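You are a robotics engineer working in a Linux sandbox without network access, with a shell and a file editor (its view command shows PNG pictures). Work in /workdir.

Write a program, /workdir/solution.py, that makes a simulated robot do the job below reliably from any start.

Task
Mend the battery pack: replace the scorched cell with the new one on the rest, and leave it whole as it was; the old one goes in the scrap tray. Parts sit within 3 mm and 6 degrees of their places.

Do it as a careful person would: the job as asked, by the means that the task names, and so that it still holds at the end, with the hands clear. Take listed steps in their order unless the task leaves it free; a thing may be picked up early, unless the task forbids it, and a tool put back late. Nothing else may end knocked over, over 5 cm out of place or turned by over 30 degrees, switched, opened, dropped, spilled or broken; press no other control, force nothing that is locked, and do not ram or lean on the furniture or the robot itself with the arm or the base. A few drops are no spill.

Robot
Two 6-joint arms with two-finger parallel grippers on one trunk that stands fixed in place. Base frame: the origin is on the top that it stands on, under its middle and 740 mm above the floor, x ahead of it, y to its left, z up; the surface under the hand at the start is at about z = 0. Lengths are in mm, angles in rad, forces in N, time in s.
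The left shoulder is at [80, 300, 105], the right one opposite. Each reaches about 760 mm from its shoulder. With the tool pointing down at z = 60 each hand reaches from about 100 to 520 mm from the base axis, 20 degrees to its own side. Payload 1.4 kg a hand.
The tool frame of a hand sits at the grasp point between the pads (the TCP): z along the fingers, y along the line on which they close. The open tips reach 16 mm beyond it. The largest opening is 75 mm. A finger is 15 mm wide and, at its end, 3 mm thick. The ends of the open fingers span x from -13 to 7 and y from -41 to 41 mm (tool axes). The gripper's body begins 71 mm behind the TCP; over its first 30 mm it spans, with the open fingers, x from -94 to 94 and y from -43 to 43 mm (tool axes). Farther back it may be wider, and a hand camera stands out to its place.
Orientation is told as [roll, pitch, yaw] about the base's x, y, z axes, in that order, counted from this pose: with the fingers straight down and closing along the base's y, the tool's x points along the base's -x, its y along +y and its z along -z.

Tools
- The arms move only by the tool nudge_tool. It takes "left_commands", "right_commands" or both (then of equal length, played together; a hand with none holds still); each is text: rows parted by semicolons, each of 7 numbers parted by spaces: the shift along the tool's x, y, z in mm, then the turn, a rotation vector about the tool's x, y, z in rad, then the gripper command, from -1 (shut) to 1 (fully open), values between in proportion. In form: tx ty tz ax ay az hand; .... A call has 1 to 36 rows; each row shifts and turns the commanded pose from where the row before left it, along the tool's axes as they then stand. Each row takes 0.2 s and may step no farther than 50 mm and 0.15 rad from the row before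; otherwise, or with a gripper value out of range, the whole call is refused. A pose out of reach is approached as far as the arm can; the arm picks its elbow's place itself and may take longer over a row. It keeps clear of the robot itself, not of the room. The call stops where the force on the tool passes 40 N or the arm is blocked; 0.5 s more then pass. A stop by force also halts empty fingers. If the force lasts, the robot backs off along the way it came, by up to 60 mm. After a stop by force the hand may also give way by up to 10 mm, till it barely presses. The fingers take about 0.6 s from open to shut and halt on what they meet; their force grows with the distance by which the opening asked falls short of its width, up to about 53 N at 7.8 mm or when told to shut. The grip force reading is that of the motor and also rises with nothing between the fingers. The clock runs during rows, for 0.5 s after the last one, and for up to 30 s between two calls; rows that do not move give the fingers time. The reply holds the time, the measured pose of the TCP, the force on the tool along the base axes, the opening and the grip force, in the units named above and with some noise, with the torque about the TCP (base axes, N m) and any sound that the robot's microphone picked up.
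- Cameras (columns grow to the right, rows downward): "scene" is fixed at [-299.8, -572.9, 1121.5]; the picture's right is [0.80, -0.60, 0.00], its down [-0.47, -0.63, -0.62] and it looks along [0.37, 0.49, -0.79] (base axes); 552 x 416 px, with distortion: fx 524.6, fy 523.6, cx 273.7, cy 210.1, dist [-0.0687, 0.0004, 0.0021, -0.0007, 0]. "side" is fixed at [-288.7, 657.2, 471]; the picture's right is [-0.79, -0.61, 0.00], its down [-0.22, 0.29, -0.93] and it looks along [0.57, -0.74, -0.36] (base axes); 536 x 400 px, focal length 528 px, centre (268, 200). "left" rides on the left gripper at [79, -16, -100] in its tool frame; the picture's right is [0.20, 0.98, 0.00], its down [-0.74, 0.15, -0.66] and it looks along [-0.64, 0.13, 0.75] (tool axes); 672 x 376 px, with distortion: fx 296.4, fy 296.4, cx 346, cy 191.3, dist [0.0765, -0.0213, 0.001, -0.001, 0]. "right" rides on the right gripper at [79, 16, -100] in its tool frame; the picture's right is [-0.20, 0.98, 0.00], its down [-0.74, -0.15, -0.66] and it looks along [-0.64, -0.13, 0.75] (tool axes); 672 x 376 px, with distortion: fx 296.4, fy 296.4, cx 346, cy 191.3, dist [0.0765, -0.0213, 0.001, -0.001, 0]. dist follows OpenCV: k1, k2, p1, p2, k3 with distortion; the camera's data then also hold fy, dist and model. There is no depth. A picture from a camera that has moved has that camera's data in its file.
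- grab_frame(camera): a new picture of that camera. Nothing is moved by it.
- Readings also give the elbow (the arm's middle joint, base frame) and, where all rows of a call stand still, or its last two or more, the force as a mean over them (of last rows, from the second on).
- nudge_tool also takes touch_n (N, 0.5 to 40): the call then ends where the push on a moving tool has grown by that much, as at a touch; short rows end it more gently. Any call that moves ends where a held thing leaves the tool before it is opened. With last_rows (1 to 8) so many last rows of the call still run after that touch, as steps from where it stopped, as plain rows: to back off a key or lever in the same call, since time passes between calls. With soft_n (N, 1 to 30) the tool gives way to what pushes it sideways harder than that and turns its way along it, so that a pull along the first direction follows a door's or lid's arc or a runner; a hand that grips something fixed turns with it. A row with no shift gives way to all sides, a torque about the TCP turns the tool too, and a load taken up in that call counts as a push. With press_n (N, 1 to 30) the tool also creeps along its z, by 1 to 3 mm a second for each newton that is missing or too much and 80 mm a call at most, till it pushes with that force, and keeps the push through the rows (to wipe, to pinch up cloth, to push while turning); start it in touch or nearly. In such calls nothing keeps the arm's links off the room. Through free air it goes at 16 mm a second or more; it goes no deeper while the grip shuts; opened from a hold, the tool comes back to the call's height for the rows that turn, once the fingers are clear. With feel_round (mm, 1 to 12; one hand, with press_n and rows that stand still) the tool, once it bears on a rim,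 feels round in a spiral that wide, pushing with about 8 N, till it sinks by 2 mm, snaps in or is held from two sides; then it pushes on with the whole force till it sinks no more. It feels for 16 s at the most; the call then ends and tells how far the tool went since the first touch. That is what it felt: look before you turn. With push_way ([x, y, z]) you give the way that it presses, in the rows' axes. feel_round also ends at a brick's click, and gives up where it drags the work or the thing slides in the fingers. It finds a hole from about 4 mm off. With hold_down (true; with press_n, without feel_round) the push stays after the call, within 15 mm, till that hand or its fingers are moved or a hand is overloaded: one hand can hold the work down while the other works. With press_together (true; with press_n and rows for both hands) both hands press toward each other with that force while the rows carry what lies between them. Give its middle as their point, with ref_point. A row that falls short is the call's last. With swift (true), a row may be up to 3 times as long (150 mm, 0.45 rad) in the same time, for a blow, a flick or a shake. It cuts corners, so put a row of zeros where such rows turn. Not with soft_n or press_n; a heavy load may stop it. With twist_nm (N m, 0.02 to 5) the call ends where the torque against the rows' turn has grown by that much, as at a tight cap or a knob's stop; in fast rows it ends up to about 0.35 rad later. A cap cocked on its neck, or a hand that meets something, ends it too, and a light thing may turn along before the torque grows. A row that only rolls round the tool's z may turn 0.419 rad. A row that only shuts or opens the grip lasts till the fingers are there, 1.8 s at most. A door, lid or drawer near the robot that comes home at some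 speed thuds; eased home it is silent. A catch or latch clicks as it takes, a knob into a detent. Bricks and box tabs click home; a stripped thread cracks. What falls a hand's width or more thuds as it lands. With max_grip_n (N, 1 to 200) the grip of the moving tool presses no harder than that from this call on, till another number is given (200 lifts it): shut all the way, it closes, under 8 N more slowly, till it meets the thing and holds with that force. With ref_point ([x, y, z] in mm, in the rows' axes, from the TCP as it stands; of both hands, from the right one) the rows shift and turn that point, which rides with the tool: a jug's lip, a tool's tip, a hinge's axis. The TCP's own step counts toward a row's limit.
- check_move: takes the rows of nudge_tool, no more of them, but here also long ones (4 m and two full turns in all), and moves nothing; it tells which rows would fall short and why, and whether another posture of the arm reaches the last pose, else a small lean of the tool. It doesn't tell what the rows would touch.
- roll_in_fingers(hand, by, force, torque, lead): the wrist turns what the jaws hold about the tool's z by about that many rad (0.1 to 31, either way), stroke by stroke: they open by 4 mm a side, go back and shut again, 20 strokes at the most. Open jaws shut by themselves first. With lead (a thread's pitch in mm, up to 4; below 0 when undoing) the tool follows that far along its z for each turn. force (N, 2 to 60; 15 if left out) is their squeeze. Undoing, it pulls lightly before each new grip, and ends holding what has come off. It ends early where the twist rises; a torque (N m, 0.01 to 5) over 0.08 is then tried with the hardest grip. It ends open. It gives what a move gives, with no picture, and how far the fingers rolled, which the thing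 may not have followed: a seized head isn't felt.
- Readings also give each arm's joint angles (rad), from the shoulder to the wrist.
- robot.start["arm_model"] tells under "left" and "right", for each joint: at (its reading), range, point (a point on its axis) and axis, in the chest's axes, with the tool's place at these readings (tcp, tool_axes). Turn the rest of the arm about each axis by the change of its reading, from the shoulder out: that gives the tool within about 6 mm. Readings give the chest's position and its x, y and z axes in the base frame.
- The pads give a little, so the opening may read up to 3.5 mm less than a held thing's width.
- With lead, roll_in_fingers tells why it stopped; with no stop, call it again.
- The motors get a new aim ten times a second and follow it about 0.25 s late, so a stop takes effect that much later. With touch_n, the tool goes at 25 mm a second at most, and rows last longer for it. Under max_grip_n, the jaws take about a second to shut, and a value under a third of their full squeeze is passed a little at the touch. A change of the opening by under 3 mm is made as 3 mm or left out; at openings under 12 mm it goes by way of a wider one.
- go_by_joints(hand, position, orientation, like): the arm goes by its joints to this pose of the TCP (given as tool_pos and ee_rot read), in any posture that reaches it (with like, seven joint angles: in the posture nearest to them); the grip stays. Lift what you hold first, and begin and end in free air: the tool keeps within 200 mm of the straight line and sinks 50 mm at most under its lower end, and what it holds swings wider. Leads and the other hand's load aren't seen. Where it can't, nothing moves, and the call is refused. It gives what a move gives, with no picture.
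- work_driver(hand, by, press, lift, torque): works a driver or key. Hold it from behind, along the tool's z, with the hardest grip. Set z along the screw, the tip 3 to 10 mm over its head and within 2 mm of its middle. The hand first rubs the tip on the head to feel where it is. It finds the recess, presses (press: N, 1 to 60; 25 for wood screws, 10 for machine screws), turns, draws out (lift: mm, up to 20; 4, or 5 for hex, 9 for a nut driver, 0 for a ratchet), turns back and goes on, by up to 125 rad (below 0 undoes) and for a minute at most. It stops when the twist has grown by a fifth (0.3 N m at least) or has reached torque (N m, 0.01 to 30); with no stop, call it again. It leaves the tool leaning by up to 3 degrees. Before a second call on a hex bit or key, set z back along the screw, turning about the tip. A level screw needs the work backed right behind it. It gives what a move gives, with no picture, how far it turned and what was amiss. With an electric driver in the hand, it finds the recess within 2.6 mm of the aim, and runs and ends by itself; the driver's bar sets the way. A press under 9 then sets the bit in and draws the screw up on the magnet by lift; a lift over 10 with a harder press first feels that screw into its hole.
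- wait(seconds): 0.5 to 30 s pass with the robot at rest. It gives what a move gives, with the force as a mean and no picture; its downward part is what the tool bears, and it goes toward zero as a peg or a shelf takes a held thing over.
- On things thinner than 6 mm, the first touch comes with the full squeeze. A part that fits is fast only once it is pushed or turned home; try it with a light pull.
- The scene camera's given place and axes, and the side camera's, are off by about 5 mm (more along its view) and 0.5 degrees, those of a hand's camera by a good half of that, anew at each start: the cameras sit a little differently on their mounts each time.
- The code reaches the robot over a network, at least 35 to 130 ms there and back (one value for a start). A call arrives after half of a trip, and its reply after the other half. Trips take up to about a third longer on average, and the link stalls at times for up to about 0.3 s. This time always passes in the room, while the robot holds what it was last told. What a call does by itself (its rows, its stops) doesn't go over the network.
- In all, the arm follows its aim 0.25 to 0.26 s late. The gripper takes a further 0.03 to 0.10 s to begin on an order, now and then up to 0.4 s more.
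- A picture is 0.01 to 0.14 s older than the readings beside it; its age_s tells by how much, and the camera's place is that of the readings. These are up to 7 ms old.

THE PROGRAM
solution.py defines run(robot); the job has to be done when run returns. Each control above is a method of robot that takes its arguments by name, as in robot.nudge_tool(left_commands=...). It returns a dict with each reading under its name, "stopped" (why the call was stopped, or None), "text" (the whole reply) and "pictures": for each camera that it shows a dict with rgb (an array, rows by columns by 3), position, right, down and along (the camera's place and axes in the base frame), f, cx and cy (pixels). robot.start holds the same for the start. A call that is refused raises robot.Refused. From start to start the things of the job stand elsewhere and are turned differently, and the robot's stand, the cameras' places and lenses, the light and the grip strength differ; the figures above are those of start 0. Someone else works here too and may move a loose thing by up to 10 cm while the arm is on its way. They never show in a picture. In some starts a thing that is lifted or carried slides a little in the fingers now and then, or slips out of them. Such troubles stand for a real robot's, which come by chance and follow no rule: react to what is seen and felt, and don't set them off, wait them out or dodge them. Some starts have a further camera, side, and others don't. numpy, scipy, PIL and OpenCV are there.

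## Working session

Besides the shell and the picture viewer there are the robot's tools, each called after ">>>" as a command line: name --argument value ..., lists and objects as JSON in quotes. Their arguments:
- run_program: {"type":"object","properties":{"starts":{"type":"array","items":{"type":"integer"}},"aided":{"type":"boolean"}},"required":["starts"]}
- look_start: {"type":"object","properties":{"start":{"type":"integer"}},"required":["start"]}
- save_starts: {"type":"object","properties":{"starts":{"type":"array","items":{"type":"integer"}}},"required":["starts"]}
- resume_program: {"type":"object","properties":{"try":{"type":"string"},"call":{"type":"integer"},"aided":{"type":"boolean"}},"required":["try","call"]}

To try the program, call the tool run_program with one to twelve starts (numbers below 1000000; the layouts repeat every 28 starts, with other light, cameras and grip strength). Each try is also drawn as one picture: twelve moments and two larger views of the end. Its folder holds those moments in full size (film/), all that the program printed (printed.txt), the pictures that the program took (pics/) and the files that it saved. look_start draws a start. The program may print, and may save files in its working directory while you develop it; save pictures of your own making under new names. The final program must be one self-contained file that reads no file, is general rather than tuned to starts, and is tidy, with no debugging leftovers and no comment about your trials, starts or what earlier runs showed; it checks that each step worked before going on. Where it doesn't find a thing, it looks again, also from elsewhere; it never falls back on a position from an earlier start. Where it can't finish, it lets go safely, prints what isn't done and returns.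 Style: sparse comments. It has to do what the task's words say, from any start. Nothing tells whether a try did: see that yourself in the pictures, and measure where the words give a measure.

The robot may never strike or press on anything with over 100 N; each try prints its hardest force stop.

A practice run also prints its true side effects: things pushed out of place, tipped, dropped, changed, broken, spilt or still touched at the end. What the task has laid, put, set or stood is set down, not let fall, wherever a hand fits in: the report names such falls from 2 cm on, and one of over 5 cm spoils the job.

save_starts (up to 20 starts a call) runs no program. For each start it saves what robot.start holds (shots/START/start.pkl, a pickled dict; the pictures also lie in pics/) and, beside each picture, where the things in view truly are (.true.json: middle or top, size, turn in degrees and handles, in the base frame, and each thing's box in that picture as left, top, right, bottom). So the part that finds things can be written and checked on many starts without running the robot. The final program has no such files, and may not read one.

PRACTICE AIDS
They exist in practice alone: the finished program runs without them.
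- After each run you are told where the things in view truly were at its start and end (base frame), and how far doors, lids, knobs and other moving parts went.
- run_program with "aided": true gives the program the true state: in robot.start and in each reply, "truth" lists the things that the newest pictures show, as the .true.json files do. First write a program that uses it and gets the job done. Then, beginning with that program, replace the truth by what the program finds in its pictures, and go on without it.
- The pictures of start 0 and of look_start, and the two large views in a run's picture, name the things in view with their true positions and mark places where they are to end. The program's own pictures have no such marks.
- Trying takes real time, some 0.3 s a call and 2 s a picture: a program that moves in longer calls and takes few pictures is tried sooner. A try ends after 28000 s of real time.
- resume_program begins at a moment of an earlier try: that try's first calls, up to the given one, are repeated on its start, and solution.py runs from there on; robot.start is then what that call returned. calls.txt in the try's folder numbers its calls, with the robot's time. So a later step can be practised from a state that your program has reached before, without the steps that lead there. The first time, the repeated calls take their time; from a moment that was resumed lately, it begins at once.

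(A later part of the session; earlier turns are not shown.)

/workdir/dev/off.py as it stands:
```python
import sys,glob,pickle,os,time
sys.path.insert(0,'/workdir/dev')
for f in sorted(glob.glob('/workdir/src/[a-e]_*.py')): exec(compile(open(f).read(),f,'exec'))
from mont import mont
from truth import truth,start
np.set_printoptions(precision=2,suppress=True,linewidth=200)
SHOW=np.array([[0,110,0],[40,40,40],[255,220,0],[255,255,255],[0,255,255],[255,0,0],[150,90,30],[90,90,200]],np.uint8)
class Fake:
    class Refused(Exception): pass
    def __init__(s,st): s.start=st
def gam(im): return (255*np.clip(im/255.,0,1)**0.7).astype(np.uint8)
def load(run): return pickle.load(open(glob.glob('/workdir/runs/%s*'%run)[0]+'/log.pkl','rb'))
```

```bash
cd /workdir; cat src/f_plan.py; cat src/d_parts.py
```

```text
# ---------------------------------------------------------------- planning

HOME = np.array([-0.1, -0.45, -0.55, 1.45, 0, 0])
FOLDED = np.array([0, -0.5, 0.2, 1.3, 0, 0])
COLUMNS = np.array([(0, 0, 50, 2000), (60, 300, 55, 150), (60, -300, 55, 150)])
RANDOM = np.random.default_rng(0)
TALL, CLUTTER, HOVER = 275, 28, 45
UNFIT, RELAY = 100, 12
FIRM, HARDEST = 27, 35


def mirrored(arm, q):
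    return q * np.array([arm.side, 1, 1, 1, arm.side, arm.side])


def tool_at(lean=0.0, spin=0.0, depth=0.0):
    """The tool's pose when its fingertips reach about `depth` below the origin."""
    return shift(z=5 * abs(np.sin(lean))) @ turn(Y, lean) @ turn(Z, spin) @ DOWN @ shift(2, 0, depth - 16)


def tilt(T):
    return np.arccos(np.clip(-T[2, 2], -1, 1))


def backed(T, height):
    """The tool drawn back along its fingers till it is about that much higher."""
    return T @ shift(z=-height / max(-T[2, 2], 0.6))


def cheapest(options):
    return min(options, key=lambda option: option[0], default=(np.inf,))


def apart(first, second):
    """The smallest gap between two arms' spheres; the first may be a stack of postures."""
    gaps = norm(first[..., None, :3] - second[:, None, :, :3]) - first[..., None, 3] - second[:, None, :, 3]
    return gaps.min((-1, -2, -3)) - 5


def from_columns(spheres):
    beside = norm(spheres[..., None, :2] - COLUMNS[:, :2]) - COLUMNS[:, 2]
    return (np.maximum(beside, spheres[..., 2:3] - COLUMNS[:, 3]) - spheres[..., 3:]).min()


def crowding(gaps):
    gaps = np.asarray(gaps)
    return np.exp(-gaps.clip(0) / 12) + (gaps < 0) * (UNFIT - gaps)


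class Space:
    """Rates an arm's postures by how clear they are of the robot, of tall things and of the parts."""

    def __init__(self, scene, arm, width, touched=None, alone=False, without=None):
        self.scene, self.arm, self.width = scene, arm, width
        self.other = None if alone else arm.other.spheres()
        solids = [(part, solid) for part in scene.known() for solid in part.solids
                  if without not in (part, scene.root(part)) and not scene.carrier(part)]
        self.frames = np.array([inverse(scene.pose(p) @ shift(*s.middle)) for p, s in solids]).reshape(-1, 4, 4)
        self.halves = np.array([solid.half for _, solid in solids]).reshape(-1, 1, 3)
        self.touched = [touched is not None and touched in (part, part.parent) for part, _ in solids]

    def cost(self, q, working=False):
        """In work the fingers may be at the table and at the touched thing; else all stays above the clutter."""
        if q is None or joint_room(q) < 0:
            return 10 * UNFIT
        whole, load = self.arm.spheres(q, self.width), self.scene.load(self.arm)
        if load and not working:
            points = apply(self.arm.pose(q) @ load.local, np.vstack([solid.points[::5] for solid in load.solids]))
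            whole = np.hstack([whole[:, :-3], [np.c_[points, 0 * points[:, 0]]] * 2, whole[:, -3:]])
        centres, heights, radii = whole[0, :-3, :3], whole[0, :-3, 2], whole[0, :-3, 3]
        local = centres @ self.frames[:, :3, :3].transpose(0, 2, 1) + self.frames[:, None, :3, 3]
        to_parts = norm((abs(local) - self.halves).clip(0)) - radii
        to_floor = heights - radii - (0 if working else CLUTTER)
        if working:
            to_parts[self.touched, :len(FINGER) * 2] += 30
            to_floor[[0, 1, len(FINGER), len(FINGER) + 1]] += 30
        # Tall things mostly slope away, so coming over their foot is only discouraged.
        level = on_map(self.scene.from_tall, centres)
        above = np.minimum(heights - TALL, level + 200)
        upright, sloped = (np.maximum(gap, above) - radii for gap in (level, 0.94 * level + 0.3 * heights))
        gaps = [to_parts.min(initial=UNFIT), to_floor.min(), from_columns(whole[:, :-3]), sloped.min(),
                150 * joint_room(q)]
        if self.other is not None:
            gaps.append(apart(whole, self.other))
        return crowding(gaps).sum() + np.logaddexp(0, -upright.min() / 15)

    def work(self, T, force=0, exits=(backed, raised)):
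        """The cost of reaching T, pushing upward there with that force, and leaving by the exits."""
        q = self.arm.joints(T)
        cost = self.cost(q, True) + 2 * tilt(T) ** 2
        for arm, failed in self.scene.failed:
            cost += 3 * (arm is self.arm) * np.exp(-norm(offset(failed, T) / np.repeat([60, 0.25], 3)))
        if force and cost < UNFIT:
            allowed = np.clip(force, -HARDEST, HARDEST)
            aim, share = self.arm.pushing(q, allowed)
            gap = from_columns(self.arm.spheres(aim, self.width)[1, :-3])
            cost += min((force - share * allowed) ** 2 / 14, 20) + np.logaddexp(0, -gap / 4)
        for leave in exits:
            if cost < UNFIT / 2:
                cost += 0.5 * self.cost(self.arm.joints(leave(T, HOVER)))
        return cost if cost < UNFIT / 2 else np.inf

    def swept(self, T, recoil=0):
        """The room that the arm takes at T, on its way there, and when a pull of that force comes free."""
        postures = [self.arm.joints(pose) for pose in (T, backed(T, HOVER))]
        if recoil:
            postures += [self.arm.pushing(postures[0], recoil)[0], self.arm.joints(raised(T, HOVER))]
        return np.hstack([self.arm.spheres(q, self.width) for q in postures])

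    def leg(self, start, end, arch):
        """Joint waypoints that keep the tool's height even, but for an arch."""
        first, last = self.arm.pose(start)[:3, 3], self.arm.pose(end)[:3, 3]
        length = max(norm(last - first), 150 * abs(end - start).max())
        path = []
        for t in np.linspace(0, 1, int(length / 25) + 2)[1:-1]:
            q = start + (end - start) * t
            T = self.arm.pose(q)
            height = first[2] + (last[2] - first[2]) * t + min(arch, length / 5) * np.sin(np.pi * t) ** 0.5
            level = self.arm.joints(raised(T, height - T[2, 3]))
            path.append(q if level is None else level)
        return path + [end]

    def path(self, goal):
        """The direct way if it is clear, else one from two trees that grow out of both ends till they meet."""
        start = np.clip(self.arm.q, LOWER, UPPER)
        ends, limit = [(q, self.cost(q)) for q in (start, goal)], 1.2
        if ends[1][1] > max(UNFIT, ends[0][1]):
            raise Setback('there is no room for the %s arm' % self.arm.name)

        def clear(q):
            return self.cost(q) < max([limit] + [cost + 0.4 for end, cost in ends if abs(q - end).max() < 0.35])

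        def run(a, b, arch=0):
            return list(itertools.takewhile(clear, self.leg(a, b, arch)))

        def direct(a, b):
            legs = (run(a, b, arch) for arch in (15 if self.scene.load(self.arm) else 40, 0))
            return next((leg for leg in legs if leg and leg[-1] is b), None)

        route, trees = direct(start, goal), ([[start]], [[goal]])
        if route:
            return route
        for limit in np.geomspace(1.2, 3, 400):
            target = np.array([start, goal, FOLDED]).T @ RANDOM.dirichlet([0.4, 0.4, 0.15])
            target = np.clip(target + RANDOM.normal(0, RANDOM.uniform(0.05, 0.4), 6), LOWER, UPPER)
            met = []
            for tree in trees:
                branch = min(tree, key=lambda branch: norm(branch[-1] - target))
                leg = run(branch[-1], target)
                tree += [branch + leg[:n + 1] for n in range(len(leg))]
                met += [tree[-1]] if leg and leg[-1] is target else []
            if len(met) == 2:
                stops, route = met[0] + met[1][-2::-1], [start]
                while len(stops) > 1:
                    legs = ((n, direct(stops[0], stops[n])) for n in range(len(stops) - 1, 1, -2))
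                    n, leg = next((found for found in legs if found[1]), (1, stops[1:2]))
                    stops, route = stops[n:], route + leg
                return route[1:]
        raise Setback('the %s arm has no clear way' % self.arm.name)


def room_for(scene, part):
    """The map of distances to anything but bare table and the part itself."""
    own = scene.family(part)
    others = [other for other in scene.known() if other not in own]
    return np.minimum(distance_to(~scene.bare & (scene.distances(own) > 15)) + 15, scene.distances(others))


def free_spots(scene, part, near, stiffness=0.7):
    """Poses at which the part can lie on bare table, clear of things and of the robot, those near a pose first."""
    room = room_for(scene, part)
    half = abs(part.hull).max(0)
    grid = MAP[MAP[:, 0, 0] > 90][::4, ::4].reshape(-1, 3)
    options, costs = [], norm(grid - near[:3, 3]) / 150
    if part is not scene.shell:
        costs += (200 - norm(grid[:, None, :2] - COLUMNS[:, :2]).min(1)).clip(0) / 40
    for angle in np.arange(-np.pi, np.pi, np.pi / 8):
        T = part.resting(turn(Z, heading(near @ part.handle) + angle) @ inverse(part.handle))
        axis = apply(T, np.linspace(-half, half, 11) * [1, 0, 0])
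        gaps = on_map(room, grid[:, None] + axis).min(1) - half[1]
        totals = costs + stiffness * abs(angle) + (60 - gaps).clip(0) / 12
        options += [(cost, shift(*spot) @ T) for cost, spot in zip(totals[gaps > 25], grid[gaps > 25])]
    return sorted(options, key=lambda option: option[0])


def varied(part, spots, gap, count):
    """The first spots that differ from each other by the gap."""
    chosen, ends = [], np.full((1, 2, 3), np.inf)
    for cost, spot in spots[:4000]:
        placed = apply(spot, part.ends())
        if len(chosen) < count and norm(ends - placed).max(1).min() > gap:
            chosen.append((cost, spot))
            ends = np.vstack([ends, [placed]])
    return chosen


def grasps(part):
    """Tool poses in the part's frame, each with the pose that the part then has in the hand."""
    free = part.round and part.parent is None
    for lean, spin in itertools.product(np.linspace(-0.7, 0.7, 11), (0, np.pi)):
        level = part.handle @ tool_at(lean, spin, part.depth)
        for roll in (0, -0.3, 0.3) if free else (0,):
            yield turn(X, roll) @ level, inverse(level)
        if free:
            yield turn(Z, np.pi / 2) @ level, inverse(turn(Z, np.pi / 2) @ level)


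def opening_for(part, grasp):
    narrow = part.round and (part.parent or abs(grasp[2, 1]) > 0.1)
    return min(part.width(grasp) + (13 if narrow else 22), 75)


def plan_place(scene, arm, part, local, base, seats):
    """The best of the seats in `base` for a part that lies so in the hand."""
    space = Space(scene, arm, part.width(inverse(local)) + 10, scene.shell, alone=True, without=part)
    if base is scene.shell and (abs(local[1, 1]) < 0.95 or local[2, 2] > -0.7):
        seats = ()
    force = -FIRM if base is scene.shell and part is not scene.lid else 0
    return cheapest((cost + space.work(scene.pose(base) @ seat @ inverse(local), force), seat) for cost, seat in seats)


def plan_pick(scene, part, pose, onward):
    """The best arm and grasp for the part at that pose, counting the cost of going on with it."""
    # Something unseen may lie against a cell: where its sides could not be had, its ends are tried in turn.
    tries = [abs(pose[:3, 0] @ T[:3, 1]) < 0.7 for _, T in scene.failed if norm((T - pose)[:3, 3]) < 40]
    options, by_ends = [], -2 * RELAY if part.round and 2 * sum(tries) > len(tries) else 3
    for arm in scene.arms:
        space = Space(scene, arm, 0, scene.shell, alone=True, without=part)
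        for grasp, local in grasps(part):
            space.width = opening_for(part, grasp)
            cost = space.work(pose @ grasp) + 4 * abs(grasp[2, 1]) + by_ends * abs(local[1, 0])
            if cost < UNFIT:
                options.append((cost + onward(arm, local), arm, grasp, local))
    return cheapest(options)


def grips_along(part, places):
    """Holds on a seated part, each as the part, the tool's pose in its frame and the opening on the way."""
    return [(part, shift(x) @ grasp, opening_for(part, grasp)) for x in places for grasp, _ in grasps(part)]


def presses_on(part, places):
    """Holds with the shut fingertips level across the top of a seated part."""
    top = part.hull[:, 2].max()
    return [(part, shift(x, 0, top) @ turn(Z, spin) @ turn(X, roll) @ tool_at(), 0) for x in places
            for roll in np.linspace(-0.5, 0.5, 7) for spin in (-1.9, -1.57, -1.2, 1.2, 1.57, 1.9)]


def holds_near(scene, seat):
    """Ways to hold the pack down against a pull at the seat, each with the push that it takes for each newton."""
    if scene.lid.parent is scene.shell:
        places = np.sign(seat) * np.arange(0, 66, 13)
        holds = grips_along(scene.lid, places) + presses_on(scene.lid, places)
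    else:
        holds = [hold for cell in scene.cells
                 for hold in grips_along(cell, (-13, 0, 13)) + presses_on(cell, range(-20, 21, 10))]
    for part, hold, opening in holds:
        place = apply(part.local @ hold, [0, 0, 12])[0]
        leverage = (148 + np.sign(seat - place) * seat) / (148 + np.sign(seat - place) * place)
        if leverage < 2 and (part.local @ hold)[0, 2] * np.sign(seat - place) > -0.1:
            yield leverage, (part, hold, opening)


def plan_pull(scene, part, onward=lambda arm, local: 0):
    """The arm and grasp that pull a part out of the pack, and how the other hand holds the pack down."""
    options, force = [], FIRM + 5 * scene.tight
    for puller in scene.arms:
        space, pulls, swept = Space(scene, puller, 0, scene.shell, alone=True), [], []
        for grasp, local in grasps(part):
            space.width = opening_for(part, grasp)
            cost = space.work(scene.pose(part) @ grasp, force)
            if cost < UNFIT:
                pulls.append((cost + onward(puller, local), puller, grasp, local))
                swept.append(space.swept(scene.pose(part) @ grasp, 0.85 * force))
        space, swept = Space(scene, puller.other, 0, scene.shell, alone=True), np.array(swept)
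        for leverage, hold in holds_near(scene, part.local[0, 3]) if pulls else ():
            held, tool, space.width = hold
            cost = space.work(scene.pose(held) @ tool, 5 - force * leverage, [backed])
            if cost + min(pull[0] for pull in pulls) < min(cheapest(options)[0], UNFIT):
                cost += leverage - 1 + (space.width == 0) * (2 if held.round else 0.5)
                near = crowding(apart(swept, space.swept(scene.pose(held) @ tool)))
                options = [cheapest(options + [(cost + pull[0] + 2 * n, *pull[1:], hold)
                                               for pull, n in zip(pulls, near)])]
    return cheapest(options)


def plan_bench(scene):
    """Poses of the pack at which both hands can work on it, with their costs; the first is where it lies."""
    pack, room, options = scene.shell, room_for(scene, scene.shell), []
    weights = np.array([0.15 + (clip.parent is pack) for clip in scene.clips])
    weights /= weights.sum()

    def awkward(spot):
        reach = norm(apply(spot, pack.ends() / 4)[:, None, :2] - COLUMNS[1:, :2]).max()
        return max(reach - 430, 0) / 30 + max(190 - spot[0, 3], 0) / 30

    spots = [(cost + awkward(spot), spot) for cost, spot in free_spots(scene, pack, shift(270) @ turn(Z, np.pi / 2), 1)
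             if spot[1, 0] > 0.01]
    for _, spot in [(0, pack.local)] + varied(pack, sorted(spots, key=lambda spot: spot[0]), 40, 70):
        cramped, pulls = (67 - on_map(room, apply(spot, np.linspace(*pack.ends(), 11))).min()).clip(0) / 25, []
        for clip in scene.clips:
            promising = cramped + weights.min() * sum(pulls) < cheapest(options)[0] + 2
            with scene.supposing(pack, None, spot), scene.supposing(clip, pack, clip.seat):
                pulls.append(plan_pull(scene, clip)[0] if promising else np.inf)
        options += [(cramped + weights @ pulls, spot), (cramped + weights @ pulls[::-1], spot @ turn(Z, np.pi))]
        if len(options) > 14 and cheapest(options)[0] < 3 + len(options) / 12:
            break
    least = min(cheapest(options)[0], UNFIT)
    return [(cost - least, spot) for cost, spot in options]


def plan_view(scene, point, avoid, across):
    """The best arm and posture for a look at a point: not from the places to avoid, and maybe across the pack."""
    options = []
    for arm in scene.arms:
        space = Space(scene, arm, 0, alone=True)
        for spin, lean, distance in itertools.product(np.arange(12) * np.pi / 6, (-0.3, 0, 0.3, 0.6), (100, 170)):
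            T = shift(*point) @ turn(Z, spin) @ tool_at(lean) @ shift(30, 0, -distance)
            eye, q = (T @ arm.mount)[:3, 3], arm.joints(T)
            cost = space.cost(q) + abs(lean) + distance / 200 + sum(3 * np.exp(-norm(eye - e) / 80) for e in avoid)
            if across:
                cost += 6 * max(0.55 - abs(scene.pose(scene.shell)[:3, 1] @ (eye - point)) / norm(eye - point), 0)
            if cost < UNFIT and not scene.load(arm):
                options.append((cost + 0.2 * norm(q - arm.q), arm, q))
    return cheapest(options)


# ---------------------------------------------------------------- parts

class Solid:
    """A box, or a rod along x, of one colour, with points and directions along its edges."""

    def __init__(self, colour, xs, ys, zs, rod=False):
        self.colour, self.rod = colour, rod
        self.low, self.high = np.sort(np.array([xs, ys, zs], float)).T
        self.middle, self.half = (self.low + self.high) / 2, (self.high - self.low) / 2
        self.hull = np.array(list(itertools.product(xs, ys, zs)) * 2, float)
        points, ways = [], []
        if rod:
            angles = np.arange(16) * np.pi / 8
            ring = np.c_[0 * angles, np.cos(angles), np.sin(angles)]
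            points = [[x, 0, 0] + self.middle * [0, 1, 1] + ring * self.half[1] for x in xs]
            ways = [np.cross([1, 0, 0], ring)] * 2
            self.hull = np.vstack(points)[::2]
        for axis in () if rod else np.flatnonzero(self.half > 1.4):
            for corner in self.hull[:8]:
                if corner[axis] == self.low[axis] and (self.half[Z] > 0.2 or corner[Z] == self.high[Z]):
                    points.append(self.along(corner, axis))
                    ways.append(0 * points[-1] + np.eye(3)[axis])
        self.points, self.ways = np.vstack(points), np.vstack(ways)

    def along(self, point, axis):
        count = int(2 * (2 * self.half[axis]) ** 0.65)
        line = np.tile(point, (count, 1))
        line[:, axis] = np.linspace(self.low[axis] + 1, self.high[axis] - 1, count)
        return line

    def edges(self, eye):
        _, y, z = eye - self.middle
        if not self.rod or np.hypot(y, z) <= self.half[1]:
            return self.points, self.ways
        angles = np.arctan2(z, y) + np.array([-1, 1]) * np.arccos(self.half[1] / np.hypot(y, z))
        sides = np.vstack([self.along(self.middle + self.half * [0, np.cos(a), np.sin(a)], X) for a in angles])
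        return np.vstack([self.points, sides]), np.vstack([self.ways, 0 * sides + [1, 0, 0]])

    def depths(self, eye, ways):
        """How far along each ray from the eye the solid is met."""
        ends = (np.array([self.low, self.high])[..., None] - eye[:, None]) / (ways + 1e-12)
        enter, leave = ends.min(0), ends.max(0)
        if self.rod:
            start, square = (eye - self.middle)[1:], ways[1] ** 2 + ways[2] ** 2 + 1e-12
            nearest = -(start @ ways[1:]) / square
            chord = nearest ** 2 - (start @ start - self.half[1] ** 2) / square
            chord = np.sign(chord) * np.sqrt(abs(chord))
            enter[1:], leave[1:] = nearest - chord, nearest + chord
        enter = enter.max(0)
        return np.where((enter <= leave.min(0)) & (enter > 0), enter, np.inf)


def both(half):
    return np.array([-half, half])


def cell_solids(colour):
    """The wrap, the red positive end, and the bare negative end, which looks like the table."""
    return [Solid(shade, xs, both(radius), both(radius), True)
            for shade, xs, radius in ((colour, (-32.4, 26), 8.8), (RED, (26, 32.5), 8.9), (TABLE, (-32.5, -31), 8.1))]


SHELL = [Solid(DARK, both(148), both(17), (0, 5.8))] + [
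    Solid(DARK, (142 * s, 145.5 * s), both(13.5), (0, 13.7)) for s in (-1, 1)] + [
    Solid(HIDDEN, (x - 4, x + 4), both(9.5), (2.5, 21.5), True) for x in range(-138, 139, 69)]
PLUG = [Solid(DARK, both(24.3), (17, 30), (0, 8.6)), Solid(YELLOW, both(17.5), (21.5, 30.8), (3, 9.6))]
LID = [Solid(DARK, both(148), both(17), both(9.5)), Solid(WHITE, both(35.3), both(12.25), (9.7, 9.72))]
CLIP = [Solid(YELLOW, both(9.15), both(20.45), (10.7, 13.3))] + [
    Solid(YELLOW, both(9.15), (17.3 * s, 20.45 * s), (-13, 13.3)) for s in (-1, 1)]
TRAY = [Solid(RED, both(57), both(42), (0, 4))] + [
    Solid(RED, xs, ys, (2, 28)) for s in (-1, 1)
    for xs, ys in (((57 * s, 60 * s), both(43)), (both(58), (42 * s, 45 * s)))]
LID_SEAT = shift(z=15.5)
CLIP_SEATS = [shift(x, 0, 15) for x in (-104, 104)]
BAYS = [shift(x, 0, 12) for x in (-103.5, -34.5, 34.5, 103.5)]
CONTENTS = [Solid(HIDDEN, both(136), both(8.7), (3.3, 20.7), True)] + [
    Solid(TEAL, bay[0, 3] + both(26), both(8.8), (3.2, 20.8), True) for bay in BAYS]


class Part:
    """A rigid thing whose parent is the table (None), another part or an arm."""

    def __init__(self, name, solids, marks=(), rests=(np.eye(4),), blur=1.0, play=1.0, depth=4.0,
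                 handle=np.eye(4), weight=0.0):
        self.name, self.solids, self.marks, self.rests = name, solids, marks, rests
        self.blur, self.play, self.depth, self.handle, self.weight = blur, np.array(play), depth, handle, weight
        self.parent = self.local = self.seen = self.seat = None
        self.round, self.dropped = solids[0].rod, False
        self.hull = np.vstack([solid.hull for solid in solids])

    def lowest(self, T):
        return apply(T, self.hull)[:, 2].min()

    def resting(self, T):
        """The pose T, moved up or down onto the table."""
        return raised(T, -self.lowest(T))

    def flat(self, T):
        """The pose T, tipped onto the nearest face and laid on the table."""
        up = T[:3, abs(T[2, :3]).argmax()]
        tip = Rotation.align_vectors([0, 0, np.sign(up[2])], up)[0].as_rotvec()
        return self.resting(shift(*T[:3, 3]) @ twist(np.r_[0, 0, 0, tip]) @ shift(*-T[:3, 3]) @ T)

    def width(self, grasp):
        return np.ptp(apply(inverse(grasp), self.hull)[:, 1])

    def ends(self):
        return np.outer([-1, 1], [self.hull[:, 0].max(), 0, 0])
```

```bash
cd /workdir; sed -n 1,330p src/g_task.py
```

```text
# ---------------------------------------------------------------- the job

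SURVEY = [(-0.15, 1.95), (0.25, 1.0), (0, -1.0), (0.1, -1.9)]
WORTH_MOVING, MISSES_IN_A_ROW, MISSES_IN_ALL = 1.0, 10, 40
LID_TRIES = [(0, 0.3), (0, 0.3), (0, 1.4), (0, -0.8), (1.2, 0.3), (-1.2, 0.3)]
TRAY_SEATS = [(0, shift(z=13) @ turn(Z, angle)) for angle in np.arange(12) * np.pi / 6]


class Job:
    def __init__(self, robot):
        self.robot = robot
        self.arms = left, right = [Arm(robot, 'left', 1), Arm(robot, 'right', -1)]
        left.other, right.other = right, left
        self.scene = Scene(self.arms)
        self.done, self.origin, self.benches, self.misses = set(), None, [], 0

    # Looking

    def look(self, arm, wanted=(), pictures=None):
        view = View((pictures or self.robot.grab_frame(camera=arm.name)['pictures'])[arm.name], arm)
        self.scene.observe(view, [self.scene.root(part) for part in wanted])
        return view

    def confirm(self, arm, part):
        view, root = self.look(arm, [part]), self.scene.root(part)
        if root.seen is not view:
            root.seen = None
            raise Setback('the %s is not where it was' % root.name)

    def survey(self, wanted, pictures=None):
        """Looks all over the table from above."""
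        scene = self.scene
        first = [scene.shell] * (scene.shell in wanted)
        views = [self.look(arm, first, pictures) for arm in self.arms if pictures]
        for arm in self.arms:
            self.go_home(arm)
        for arm in self.arms:
            for wrist in SURVEY:
                arm.follow([mirrored(arm, np.r_[-0.65, -0.25, -0.27, 1.48, wrist])], 40)
                views.append(self.look(arm, first))
            self.go_home(arm)
        for view in views:
            scene.age(view.arm, view.q)
            for part in wanted:
                if part is not scene.shell:
                    scene.track(view, part, part.seen is None)
            scene.chart(view)

    def view_of(self, point, eyes, across=False):
        """Looks at a point from a side other than those of the earlier looks."""
        cost, *plan = plan_view(self.scene, point, eyes, across)
        if cost > UNFIT:
            raise Setback('there is no place to look from')
        arm, q = plan
        self.go_home(arm.other)
        self.travel(arm, q)
        eyes.append((arm.pose() @ arm.mount)[:3, 3])
        return arm

    def find(self, part):
        part, eyes = self.scene.root(part), []
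        while part.seen is None and part.local is not None and len(eyes) < 3:
            point = self.scene.pose(part)[:3, 3]
            if plan_view(self.scene, point, eyes, False)[0] > UNFIT:
                break
            self.look(self.view_of(point, eyes), [part])
        if part.seen is None:
            self.survey([part])
        if part.seen is None:
            raise Setback('the %s is not to be seen' % part.name)

    def inspect(self):
        """Tells which bay holds the scorched cell, and which way each cell points."""
        scene, eyes = self.scene, []
        votes = np.zeros((len(BAYS), 3, HIDDEN + 1))
        scene.put(scene.contents, scene.shell, shift(), SEATED)
        self.find(scene.shell)
        for x in (0, 70, -70, 0):
            view = self.look(self.view_of(apply(scene.pose(scene.shell), [x, 0, 12]), eyes, True), [scene.shell])
            facing = offset(scene.pose(scene.shell) @ BAYS[0], scene.camera(view))[1:3]
            y, z = 8.5 * facing / norm(facing)
            for i, bay in enumerate(BAYS):
                votes[i] += [scene.shares(view, bay[0, 3] + np.linspace(*span, 8), (y - 3, y, y + 3), 12 + z)
                             for span in ((-20, 20), (27, 31), (-31, -27))]
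            seen = votes[..., :HIDDEN].sum(2)
            shares = votes / (seen[..., None] + 0.01)
            teal, ways = shares[:, 0, TEAL], shares[:, 1, RED] - shares[:, 2, RED]
            if seen.min() > 0.5 and (teal < 0.3).sum() == 1 and abs(ways).min() > 0.3:
                for cell, i in zip([scene.old] + scene.cells, np.argsort(teal)):
                    cell.seat = BAYS[i] @ turn(Z, np.pi * (ways[i] < 0))
                    scene.put(cell, scene.shell, cell.seat, SEATED * [4, 1, 1, 1, 1, 1])
                scene.new.seat, scene.contents.parent, scene.contents.local = scene.old.seat, None, None
                return scene.track(view, scene.shell, True)
        scene.shell.seen = None
        raise Setback('the scorched cell was not made out')

    # Moving

    def travel(self, arm, q):
        if q is None:
            raise Setback('a pose is out of reach')
        arm.follow(Space(self.scene, arm, max(arm.width, arm.opening)).path(q), 25 if self.scene.load(arm) else 38)

    def go_home(self, arm):
        if not arm.in_step:
            arm.reset_aim()
        if abs(arm.q - mirrored(arm, HOME)).max() > 0.1:
            arm.opening = 0
            self.travel(arm, mirrored(arm, HOME))

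    def over(self, arm, T, height):
        """A load comes and goes straight up and down, an empty hand along its fingers."""
        return (raised if self.scene.load(arm) else backed)(T, height)

    def rise(self, arm, height=HOVER, leave=raised):
        goals = (leave(arm.pose(), height * share) for share in (1, 0.8, 0.6, 0.4))
        arm.line(next((goal for goal in goals if arm.joints(goal) is not None), arm.pose()), 12, free=False)

    def hover(self, arm, part, tool, height=HOVER):
        """Brings the tool over its pose in the part's frame, following the part by sight."""
        scene = self.scene
        scene.target = arm, scene.pose(part) @ tool
        high = arm.joints(self.over(arm, scene.pose(part) @ tool, height + 25))
        extra = 25 * (not scene.load(arm) and Space(scene, arm, arm.opening).cost(high) < 2)
        for _ in range(4):
            self.travel(arm, arm.joints(self.over(arm, scene.pose(part) @ tool, height + extra)))
            self.confirm(arm, part)
            goal = scene.pose(part) @ tool
            if Space(scene, arm, arm.width, scene.shell, True, part).work(goal, exits=()) > UNFIT:
                raise Setback('the %s has to be reached another way' % part.name)
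            error = offset(self.over(arm, goal, height + extra), arm.pose())
            if norm(error[:3]) < 12 and norm(error[3:]) < 0.1:
                return
        raise Setback('the hand did not come to rest over the %s' % part.name)

    def descend(self, arm, part, tool, height, tolerance):
        for first in (True, False):
            before = self.over(arm, self.scene.pose(part) @ tool, height)
            arm.line(before, 12)
            if self.look(arm, [part]) is self.scene.root(part).seen or not first:
                break
            arm.line(self.over(arm, self.scene.pose(part) @ tool, HOVER), 12)
            self.confirm(arm, part)
        goal = self.over(arm, self.scene.pose(part) @ tool, height)
        if norm((goal - before)[:3, 3]) > 12:
            raise Setback('the %s has moved' % part.name)
        arm.settle(goal, tolerance)

    # Handling

    def close_on(self, arm, part, tool, opening):
        scene, arm.opening = self.scene, opening
        self.hover(arm, part, tool)
        self.descend(arm, part, tool, 22, 1.2)
        arm.line(scene.pose(part) @ tool, 8)
        arm.settle(scene.pose(part) @ tool, 1.5, tries=3)
        if norm(offset(scene.pose(part) @ tool, arm.pose())[:3]) > 4:
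            raise Setback('the fingers did not get round the %s' % part.name)
        arm.grip(0)
        if not -4 < arm.width - part.width(tool) < 2:
            arm.held_width = 0
            raise Setback('the fingers missed the %s' % part.name)
        scene.shake(scene.root(part), 1.5)

    def held_as(self, arm, part, grasp, local):
        """Where the part lies in the fingers that have just shut on it."""
        error = offset(arm.pose() @ inverse(grasp), self.scene.pose(part))
        closing = abs(local[1, :3]).round()
        return local @ twist(error * np.r_[1 - closing, closing])

    def take(self, arm, part, local):
        self.scene.bare |= self.scene.distances(self.scene.family(part)) < 15
        self.scene.put(part, arm, local, IN_HAND)
        arm.weight, part.dropped = part.weight, False

    def release(self, arm, parent, local, spread):
        arm.ease_off()
        self.scene.put(self.scene.load(arm), parent, local, spread)
        arm.let_go()
        self.rise(arm)

    def came_free(self, arm):
        with contextlib.suppress(Setback):
            low = HOVER + 25 - arm.pose()[2, 3]
            if not self.scene.load(arm) and arm.opening == 0 and arm.width > 5:
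                arm.let_go()
            if low > 15:
                self.rise(arm, low, raised if self.scene.load(arm) else backed)
            return True

    def withdraw(self):
        """Brings both hands up into free air, a pulling one first."""
        order = sorted(self.arms, key=lambda arm: -arm.force)
        for arm in order:
            with contextlib.suppress(Setback):
                arm.ease_off()
        stuck = [arm for arm in order if not self.came_free(arm)]
        for arm in stuck:
            with contextlib.suppress(Setback):
                if arm.other not in stuck:
                    self.go_home(arm.other)
            self.came_free(arm)
        for arm in self.arms:
            if not arm.in_step:
                arm.reset_aim()

    def goal_cost(self, arm, part, local, base, seats):
        return min(plan_place(self.scene, arm, part, local, base, seats)[0], RELAY) if seats else 0

    def best_grasp(self, part, pose, base, seats):
        return plan_pick(self.scene, part, pose, lambda arm, local: self.goal_cost(arm, part, local, base, seats))

    def pick(self, part, base=None, seats=()):
        """Takes a loose part, if possible so that it can go straight to one of the seats."""
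        self.find(part)
        cost, *plan = self.best_grasp(part, self.scene.pose(part), base, seats)
        if cost > UNFIT:
            part.seen = None
            raise Setback('the %s is out of reach' % part.name)
        arm, grasp, local = plan
        self.go_home(arm.other)
        self.close_on(arm, part, grasp, opening_for(part, grasp))
        self.take(arm, part, self.held_as(arm, part, grasp, local))
        if part is self.scene.shell:
            self.origin = self.origin or (arm, arm.q, part.local)
        self.rise(arm)

    def hold_down(self, arm, part, hold, opening):
        arm.opening = opening
        if opening:
            self.close_on(arm, part, hold, opening)
        else:
            self.hover(arm, part, hold)
            self.descend(arm, part, hold, 12, 1.0)
            arm.line(raised(self.scene.pose(part) @ hold, -2), 6, free=False)
        arm.push(-HARDEST, rows=5)

    def pull_out(self, part, base=None, seats=()):
        """One hand holds the pack down while the other pulls the part out of its seat."""
        scene = self.scene
        self.find(scene.shell)
        cost, *plan = plan_pull(scene, part, lambda arm, local: self.goal_cost(arm, part, local, base, seats) / 6)
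        if cost > UNFIT:
            self.done.discard(scene.shell)
            raise Setback('both hands do not fit in at the %s' % part.name)
        puller, grasp, local, (held, hold, opening) = plan
        holder = puller.other
        self.go_home(puller)
        self.hold_down(holder, held, hold, opening)
        self.close_on(puller, part, grasp, opening_for(part, grasp))
        gap = (holder.pose() - scene.pose(held) @ hold)[:3, 3]
        if norm(gap[:2]) > 13 or gap[2] < -18:
            raise Setback('the holding fingers slid off')
        local, q, start = self.held_as(puller, part, grasp, local), puller.q, puller.pose()
        pressed = holder.pose()[2, 3]
        try:
            for force in np.linspace(0, HARDEST, 10)[2:]:
                puller.push(force, q, 2)
                lift, yielded = puller.pose()[2, 3] - start[2, 3], holder.pose()[2, 3] - pressed
                if lift > 22 or yielded > 4:
                    break
        finally:
            if puller.emptied():
                scene.drop(part)
        if lift < 22 + 2.2 * max(yielded, 0):
            scene.tight = True
            self.done.discard(scene.shell)
            raise Setback('the %s sits too tight' % part.name)
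        self.take(puller, part, local)
        with contextlib.suppress(Shortfall):
            puller.line(raised(start, HOVER), 15, free=False)
        self.withdraw()
        scene.shake(scene.shell, 3)
        self.look(holder, [scene.shell])

    def lay_down(self, arm, base, seat):
        """Sets the held part down on the table or in the tray."""
        scene, part = self.scene, self.scene.load(arm)
        if base:
            self.hover(arm, base, seat @ inverse(part.local))
        else:
            scene.target = arm, seat @ inverse(part.local)
            self.travel(arm, arm.joints(raised(seat @ inverse(part.local), HOVER)))
            self.look(arm, [part])
        goal = scene.pose(base) @ seat @ inverse(part.local)
        arm.line(raised(goal, 10), 10)
        arm.settle(raised(goal, 10), 2.5, apply(part.local, part.ends()), 3)
        arm.line(raised(goal, -4), 5, free=False)
        floor = part.lowest(goal @ part.local)
        if (scene.pose(part) - goal @ part.local)[2, 3] > 13:
            scene.bare &= norm(MAP - goal[:3, 3] * [1, 1, 0]) > 30
            raise Setback('something lies under the %s' % part.name)
        self.release(arm, None, raised(part.flat(scene.pose(part)), floor), LAID)
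        self.look(arm, [part])

    def park(self, part, base=None, seats=()):
        """Lays the held part on bare table, from where it can go on to one of the seats."""
        scene, arm = self.scene, part.parent
        self.go_home(arm.other)
        space, options = Space(scene, arm, arm.width + 14, alone=True), []
        near = scene.pose(part)
        if seats:
            near = shift(*([330, 0, 0] - near[:3, 3])) @ near
        elif part in scene.clips:
            near = scene.pose(scene.shell) @ shift(2.2 * part.seat[0, 3])
        for cost, spot in free_spots(scene, part, near)[:2000]:
            if len(options) == 40:
                break
            cost += space.work(spot @ inverse(part.local))
            if cost < UNFIT:
                options.append((cost, spot))
        if seats:
            options = [(cost + self.best_grasp(part, spot, base, seats)[0], spot) for cost, spot in options]
        cost, *spot = cheapest(options)
        if cost > UNFIT:
            raise Setback('there is no room to put the %s down' % part.name)
        self.lay_down(arm, None, *spot)

    def set_down_here(self, part):
        """Lowers the held part till it meets whatever lies below, and lets go."""
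        arm, start = part.parent, part.parent.pose()
        for depth in np.arange(10, part.lowest(self.scene.pose(part)) + 20, 10):
            arm.line(raised(start, -depth), 5, free=False)
            if (arm.pose() - start)[2, 3] + depth > 12:
                break
        self.release(arm, None, self.scene.pose(part), ASKEW)

    def fetch(self, part, base, seats):
        """Gets the part into a hand that can take it to a seat, by way of the table if need be."""
        for _ in range(4):
```

```bash
cd /workdir; sed -n 331,620p src/g_task.py; ls runs | tail -30; ls runs/035_start21* | head -30
```

```text
            if base:
                self.find(base)
            if part.parent not in self.arms:
                self.pick(part, base, seats)
            cost, *seat = plan_place(self.scene, part.parent, part, part.local, base, seats)
            if cost < RELAY:
                self.go_home(part.parent.other)
                return part.parent, *seat
            self.park(part, base, seats)
        raise Setback('no grasp takes the %s to its place' % part.name)

    def move(self, part, seats, base=None):
        arm, seat = self.fetch(part, base, seats)
        self.lay_down(arm, base, seat)

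    def lower(self, arm, part, seat, entry, clearance):
        """Lowers the held part so that it is exactly over its seat at the height where it enters."""
        goal = self.scene.pose(self.scene.shell) @ seat @ inverse(part.local)
        q = arm.joints(raised(goal, entry))
        if q is None:
            raise Setback('a pose is out of reach')
        q[1] += clearance / jacobian(arm.side, q)[2, 1]
        arm.line(arm.pose(q), 10)
        arm.settle(arm.pose(q), 0.5, apply(part.local, part.ends()), 8)
        arm.dip(clearance + 4, 4)

    def misfit(self, part, seat):
        """How far the part's ends are from their places in the pack."""
        pose = inverse(self.scene.pose(self.scene.shell) @ seat) @ self.scene.pose(part)
        return apply(pose, part.ends()) - part.ends()

    def press_in(self, arm, part, seat, force):
        scene, arm.sounds = self.scene, ''
        arm.line(scene.pose(scene.shell) @ seat @ inverse(part.local), 4, free=False)
        q = arm.q
        for share in (0.35, 0.6, 0.8, 1) if force > 10 else (1,):
            if not arm.sounds:
                arm.push(-force * share, q, 2)
        arm.push(-3)
        scene.shake(scene.shell, 1)
        scene.P = scene.loosened(part, SLID / 5, arm.pose())

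    # Steps

    def bring_pack(self):
        """Puts the pack where both hands can work on it, unless it lies well enough."""
        pack = self.scene.shell
        if pack.parent is None:
            self.find(pack)
            self.benches = plan_bench(self.scene)
        if pack.parent or self.benches[0][0] > WORTH_MOVING:
            self.move(pack, self.benches)
        self.done.add(pack)

    def take_off_clip(self):
        scene = self.scene
        if scene.shell not in self.done:
            self.bring_pack()
        clips = [clip for clip in scene.clips if clip.parent is scene.shell]
        self.pull_out(min(clips, key=lambda clip: plan_pull(scene, clip)[0]))

    def return_pack(self):
        scene, (arm, q, local) = self.scene, self.origin
        spots = [(0, scene.shell.flat(arm.pose(q) @ local))]
        if on_map(scene.distances([scene.tray]), apply(spots[0][1], np.linspace(*scene.shell.ends()))).min() < 20:
            spots = free_spots(scene, scene.shell, spots[0][1], 3)[:20]
        self.move(scene.shell, spots)
        self.origin = None

    def take_off_lid(self):
        scene, lid = self.scene, self.scene.lid
        self.pick(lid, None, varied(lid, free_spots(scene, lid, scene.pose(lid)), 80, 30))

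    def scrap_old_cell(self):
        self.move(self.scene.old, TRAY_SEATS, self.scene.tray)
        self.done.add(self.scene.old)

    def check_tray(self):
        scene = self.scene
        scene.tray.seen = scene.old.seen = None
        self.find(scene.tray)
        self.find(scene.old)
        inside = abs(offset(scene.pose(scene.tray), scene.pose(scene.old))[:3]) < (52, 37, 30)
        if not inside.all():
            self.done.remove(scene.old)
            raise Setback('the scorched cell is not in the tray')
        self.done.add(scene.tray)

    def insert_new_cell(self):
        scene, cell = self.scene, self.scene.new
        arm, seat = self.fetch(cell, scene.shell, [(0, cell.seat)])
        self.hover(arm, scene.shell, seat @ inverse(cell.local))
        self.descend(arm, scene.shell, seat @ inverse(cell.local), 22, 2)
        self.lower(arm, cell, seat, 12, 7)
        self.press_in(arm, cell, seat, 30)
        self.release(arm, scene.shell, seat, SEATED)
        self.check_new_cell()

    def check_new_cell(self):
        """Measures the height of the cell's ends from the side."""
        scene, cell = self.scene, self.scene.new
        arm = self.view_of(scene.pose(cell)[:3, 3], [], True)
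        scene.put(cell, scene.shell, cell.seat, SEATED * [5, 2, 20, 1, 100, 10])
        if self.look(arm, [cell]) is not cell.seen or self.misfit(cell, cell.seat)[:, 2].max() > 3:
            raise Setback('the new cell is not home')
        scene.put(cell, scene.shell, cell.seat, SEATED * [4, 1, 2, 1, 10, 1])
        self.done.add(cell)

    def press_new_cell(self):
        """Presses on the higher end of a cell that has not gone home."""
        scene, cell = self.scene, self.scene.new
        place = np.clip(300 * cell.local[2, 0], -15, 15)
        scene.put(cell, scene.shell, cell.seat, SEATED)
        spaces = [Space(scene, arm, 0, scene.shell, alone=True) for arm in self.arms]
        holds = [hold for _, hold, _ in presses_on(cell, range(-20, 21, 10))]
        cost, arm, hold = cheapest((space.work(scene.pose(cell) @ hold, -FIRM, [backed]) + abs(hold[0, 3] - place) / 8,
                                    space.arm, hold) for space in spaces for hold in holds)
        if cost > UNFIT:
            raise Setback('the new cell is out of reach')
        self.go_home(arm.other)
        self.hold_down(arm, cell, raised(hold, 4), 0)
        self.withdraw()
        self.check_new_cell()

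    def close_lid(self):
        scene, lid = self.scene, self.scene.lid
        arm, seat = self.fetch(lid, scene.shell, [(0, lid.seat)])
        space = Space(scene, arm, arm.width, alone=True)
        asides = [shift(y=y) @ seat @ inverse(lid.local) for y in (-45, 45)]
        _, aside = cheapest((space.work(scene.pose(scene.shell) @ T) + (T @ arm.mount)[1, 3] * np.sign(T[1, 3]) / 15, T)
                            for T in asides)
        self.hover(arm, scene.shell, aside, 35)
        arm.line(raised(scene.pose(scene.shell) @ seat @ inverse(lid.local), 30), 12)
        x, y = LID_TRIES[self.misses % len(LID_TRIES)]
        way = scene.plug.local[1, 1] if scene.plug in scene.known() else (-1) ** self.misses
        self.lower(arm, lid, shift(x, way * y) @ seat, 8, 10)
        # The rim may catch on the connector: it slides off that, or else the clips draw it off.
        self.press_in(arm, lid, shift(y=-2.5 * way) @ seat, 8)
        self.look(arm, [lid])
        if self.misfit(lid, seat)[:, 2].max() > 4.5:
            raise Setback('the lid did not go on')
        self.release(arm, scene.shell, seat, SEATED)
        self.done.add(lid)

    def stand_up(self, clip):
        """Gives a fallen clip a quarter turn: the hand takes it leaning one way and sets it down leaning the other."""
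        scene, pose = self.scene, self.scene.pose(clip)
        axis = pose[:3, 1] if pose[2, 2] < -0.7 else np.cross(pose[:3, 2], [0, 0, 1])
        clip.handle = inverse(pose) @ raised(shift(*pose[:3, 3]) @ turn(Z, np.arctan2(-axis[0], axis[1])), 3)
        seats = [(cost / 2 + 5 * left, clip.resting(shift(*spot[:3, 3]) @ turn(Z, angle) @ turn(Y, np.pi / 2 - left)
                                                    @ inverse(clip.handle)))
                 for cost, spot in varied(clip, free_spots(scene, clip, pose), 90, 6)
                 for angle in np.arange(12) * np.pi / 6 for left in (0.15, 0.3)]
        self.move(clip, seats)

    def stands(self, clip):
        self.find(clip)
        clip.handle = np.eye(4)
        return self.scene.pose(clip)[2, 2] > 0.7

    def retrieve(self, part):
        """Goes on with a part that has slipped on its way out of the pack."""
        scene = self.scene
        self.find(part)
        pose = inverse(scene.pose(scene.shell) @ part.seat) @ scene.pose(part)
        if part is scene.lid:
            self.take_off_lid()
        elif norm(pose[:3, 3] * [1, 1, 0.5]) < 7 and abs(pose[0, 0]) > 0.97:
            scene.put(part, scene.shell, part.seat, SEATED * 3)
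            part.dropped = False
        elif part is scene.old:
            self.scrap_old_cell()
        elif self.stands(part):
            self.pick(part)
        else:
            self.stand_up(part)

    def clip_on(self, clip):
        scene, pack = self.scene, self.scene.shell
        if clip.parent is None and not self.stands(clip):
            return self.stand_up(clip)
        turned = heading(inverse(scene.pose(pack)) @ scene.pose(clip))
        seats = [(1 - np.cos(turned + flip), clip.seat @ turn(Z, flip)) for flip in (0, np.pi)]
        arm, seat = self.fetch(clip, pack, seats)
        self.hover(arm, pack, seat @ inverse(clip.local))
        for x, y in (0, 0), (0, 0), (1.5, 1), (-1.5, -1):
            self.descend(arm, pack, seat @ inverse(clip.local), 30, 3)
            self.lower(arm, clip, shift(x, y) @ seat, 22, 7)
            arm.line(raised(scene.pose(pack) @ shift(x) @ seat @ inverse(clip.local), 4), 6, free=False)
            if self.misfit(clip, seat)[:, 2].mean() < 13:
                self.look(arm, [pack])
                arm.settle(raised(scene.pose(pack) @ shift(x) @ seat @ inverse(clip.local), 3), 0.8)
                self.press_in(arm, clip, shift(x) @ seat, HARDEST)
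                if arm.sounds:
                    self.done.add(clip)
                    return self.release(arm, pack, seat, SEATED * 3)
            scene.P = scene.loosened(clip, SLID / 5, arm.pose())
        raise Setback('a clip did not snap home')

    def next_step(self):
        """What is to be done next, in words and as a function; None when all is done."""
        scene = self.scene
        held = next((part for part in scene.parts if part.parent in self.arms), None)
        if scene.new not in self.done:
            if held in [scene.lid] + scene.clips:
                return 'put the %s aside' % held.name, lambda: self.park(held)
            for part in [scene.lid, scene.old] + scene.clips:
                if part.dropped:
                    return 'take up the fallen %s' % part.name, lambda: self.retrieve(part)
            if any(clip.parent is scene.shell for clip in scene.clips):
                return 'take off a clip', self.take_off_clip
            if scene.lid.parent is scene.shell:
                return 'take off the lid', self.take_off_lid
            if scene.old.seat is None:
                return 'find the scorched cell', self.inspect
            if scene.old.parent is scene.shell:
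                return 'take out the scorched cell', lambda: self.pull_out(scene.old, scene.tray, TRAY_SEATS)
            if scene.old not in self.done:
                return 'lay the scorched cell in the tray', self.scrap_old_cell
            if scene.new.parent is scene.shell:
                return 'press the new cell home', self.press_new_cell
            return 'put in the new cell', self.insert_new_cell
        if scene.lid not in self.done:
            return 'put on the lid', self.close_lid
        for clip in sorted(scene.clips, key=lambda clip: clip is not held):
            if clip not in self.done:
                return 'put on a clip', lambda: self.clip_on(clip)
        if self.origin is not None:
            return 'put the pack back', self.return_pack
        if scene.old not in self.done:
            return 'lay the scorched cell in the tray', self.scrap_old_cell
        if scene.tray not in self.done:
            return 'check the tray', self.check_tray

    def recover(self):
        scene = self.scene
        for arm in self.arms:
            if arm.emptied():
                arm.held_width = arm.weight = 0
                if scene.load(arm):
                    scene.drop(scene.load(arm))
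        self.withdraw()
        if scene.shell.local is not None:
            scene.shake(scene.shell, 3)

    def attempt(self, task, action):
        scene = self.scene
        scene.target = None
        try:
            action()
            scene.failed, self.misses = [], 0
        except (Setback, np.linalg.LinAlgError) as setback:
            print('Could not %s this time: %s.' % (task, setback))
            scene.failed += [scene.target] if scene.target else []
            self.misses += 1
            self.recover()

    def finish(self):
        """Sets down whatever is still held, at worst where it is, and takes both hands away."""
        for arm in self.arms:
            for action in [self.park] * 3 + [self.set_down_here] * 2:
                if part := self.scene.load(arm):
                    self.attempt('set the %s down' % part.name, lambda: action(part))
        for arm in self.arms * 2:
            if not self.scene.load(arm):
                self.attempt('take the %s hand away' % arm.name, lambda: self.go_home(arm))

    def run(self):
        wanted = [self.scene.shell, self.scene.tray, self.scene.new]
        self.attempt('look around', lambda: self.survey(wanted, self.robot.start['pictures']))
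        setbacks = 0
        while (step := self.next_step()) and self.misses < MISSES_IN_A_ROW and setbacks < MISSES_IN_ALL:
            self.attempt(*step)
            setbacks += self.misses > 0
        self.finish()
        print('Not done: %s, and all that follows.' % step[0] if step else 'The pack is mended.')


def run(robot):
    Job(robot).run()
037_start20
037_start22
037_start23
037_start24
037_start25
037_start26
037_start27
038_start1008
038_start1009
038_start1010
038_start1028
038_start1031
038_start23
039_start1009
039_start1011
039_start1012
039_start1014
040_start2017
040_start2018
040_start2019
040_start2020
040_start2021
040_start2022
040_start2023
040_start2024
040_start2025
040_start2026
041_start2019
041_start2022
041_start2026
calls.pkl
calls.txt
film
film.png
look_000.pkl
look_006.pkl
look_008.pkl
look_010.pkl
look_012.pkl
look_015.pkl
look_017.pkl
look_019.pkl
look_021.pkl
look_024.pkl
look_027.pkl
look_029.pkl
look_037.pkl
look_043.pkl
look_045.pkl
look_047.pkl
look_052.pkl
look_054.pkl
look_066.pkl
look_069.pkl
look_074.pkl
look_076.pkl
look_078.pkl
look_083.pkl
look_085.pkl
look_094.pkl
```

```bash
cd /workdir; ls runs/035_start21 | grep -E "step_" | tr '\n' ' '; ls runs/035_start21 | grep -E "look_" | tr '\n' ' '; cat runs/035_start21/printed.txt | cut -c1-160 | grep -v "^ " | head -40; cat dev/p1.py | head -60
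```

```text
step_022.pkl step_043.pkl step_066.pkl step_074.pkl step_094.pkl step_102.pkl step_109.pkl step_117.pkl step_119.pkl step_140.pkl step_149.pkl step_211.pkl step_232.pkl step_263.pkl step_297.pkl step_312.pkl step_317.pkl look_000.pkl look_006.pkl look_008.pkl look_010.pkl look_012.pkl look_015.pkl look_017.pkl look_019.pkl look_021.pkl look_024.pkl look_027.pkl look_029.pkl look_037.pkl look_043.pkl look_045.pkl look_047.pkl look_052.pkl look_054.pkl look_066.pkl look_069.pkl look_074.pkl look_076.pkl look_078.pkl look_083.pkl look_085.pkl look_094.pkl look_097.pkl look_102.pkl look_104.pkl look_106.pkl look_111.pkl look_117.pkl look_119.pkl look_122.pkl look_124.pkl look_128.pkl look_130.pkl look_140.pkl look_144.pkl look_149.pkl look_153.pkl look_155.pkl look_166.pkl look_174.pkl look_177.pkl look_179.pkl look_188.pkl look_190.pkl look_211.pkl look_213.pkl look_215.pkl look_221.pkl look_229.pkl look_235.pkl look_237.pkl look_243.pkl look_245.pkl look_254.pkl look_267.pkl look_269.pkl look_275.pkl look_277.pkl look_288.pkl look_299.pkl look_301.pkl look_307.pkl look_312.pkl look_315.pkl look_317.pkl The pack is mended.
# offline reach test from the truth
exec(open('/workdir/dev/off.py').read().replace('[a-e]_','[a-f]_'))
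def flat(t,z=0): return shift(t['centre'][0],t['centre'][1],z)@turn(Z,np.radians(t['yaw']))
def fake(s):
    R=Fake(start(s)); arms=[Arm(R,'left',1),Arm(R,'right',-1)]; arms[0].other,arms[1].other=arms[::-1]
    for a in arms: a.q=mirrored(a,HOME)
    S=Scene(arms); t=truth(s)
    S.put(S.shell,None,flat(t['battery lid'][0]),SEATED); S.put(S.tray,None,flat(t['scrap tray'][0]),SEATED); S.put(S.new,None,flat(t['cell'][0],t['cell'][0]['centre'][2]),SEATED)
    tall=norm(MAP)<60
    for l in t.get('leaflet',[]):
        p=apply(inverse(flat(l)),MAP); tall|=(abs(p[...,0])<215)&(p[...,1]>-100)&(p[...,1]<400)
    S.from_tall=distance_to(tall)-distance_to(~tall); S.bare=~tall&(MAP[...,0]>0)&(MAP[...,0]<700)&(abs(MAP[...,1])<480)
    for a in (1,-1): S.bare&=norm(MAP-[60,300*a,0])>120
    for r in t.get('rest',[]): p=apply(inverse(flat(r)),MAP); S.bare&=~((abs(p[...,0])<45)&(abs(p[...,1])<30))
    return S
def ang(T): 
    z=T[:3,2]; return '(%+.0f,%+.0f)'%(np.degrees(np.arctan2(-z[0],-z[2])),np.degrees(np.arcsin(z[1])))
if __name__=='__main__':
  for s in eval(sys.argv[1]):
    S=fake(s); t0=time.time(); out=[]
    def pull(part,spots):
        r=cheapest(plan_pull(S,part,a,spots,lambda a,l:0) for a in S.arms)
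        if len(r)==1: return 'NONE'
        c,a,g,l,h=r; return '%.1f %s%s d%.0f%s'%(c,a.name[0],ang(g),abs((h@shift(-2,0,16))[0,3]-part.local[0,3]),ang(h))
    for c in S.clips: out.append(pull(c,[(-85,85,25)]))
    for c in S.clips:
        out.append('%.1f'%min(plan_place(S,a,c,l,S.shell,[(0,c.seat)])[0] for a in S.arms for g,l in grasps(c)))
    for c in S.clips: c.local=c.parent=None
    out.append('lid %.1f'%plan_pick(S,S.lid,S.pose(S.lid),lambda a,l:0)[0]); S.lid.local=S.lid.parent=None
    print(s,' | '.join(out),'%.1fs'%(time.time()-t0)); out=[]
    for b in BAYS:
        S.put(S.old,S.shell,b,SEATED)
        out.append(pull(S.old,[(o[0,3]-23,o[0,3]+23,21) for o in BAYS if o is not b]))
    print('    ',' | '.join(out)); out=[]
    for b in BAYS:
      for f in (0,np.pi):
        r=plan_pick(S,S.new,S.pose(S.new),lambda a,l:min(plan_place(S,a,S.new,l,S.shell,[(0,b@turn(Z,f))])[0],20)); out.append('%.1f'%r[0])
    print('     new',' '.join(out),r[1].name if len(r)>1 else '',ang(r[2]) if len(r)>1 else '')
```

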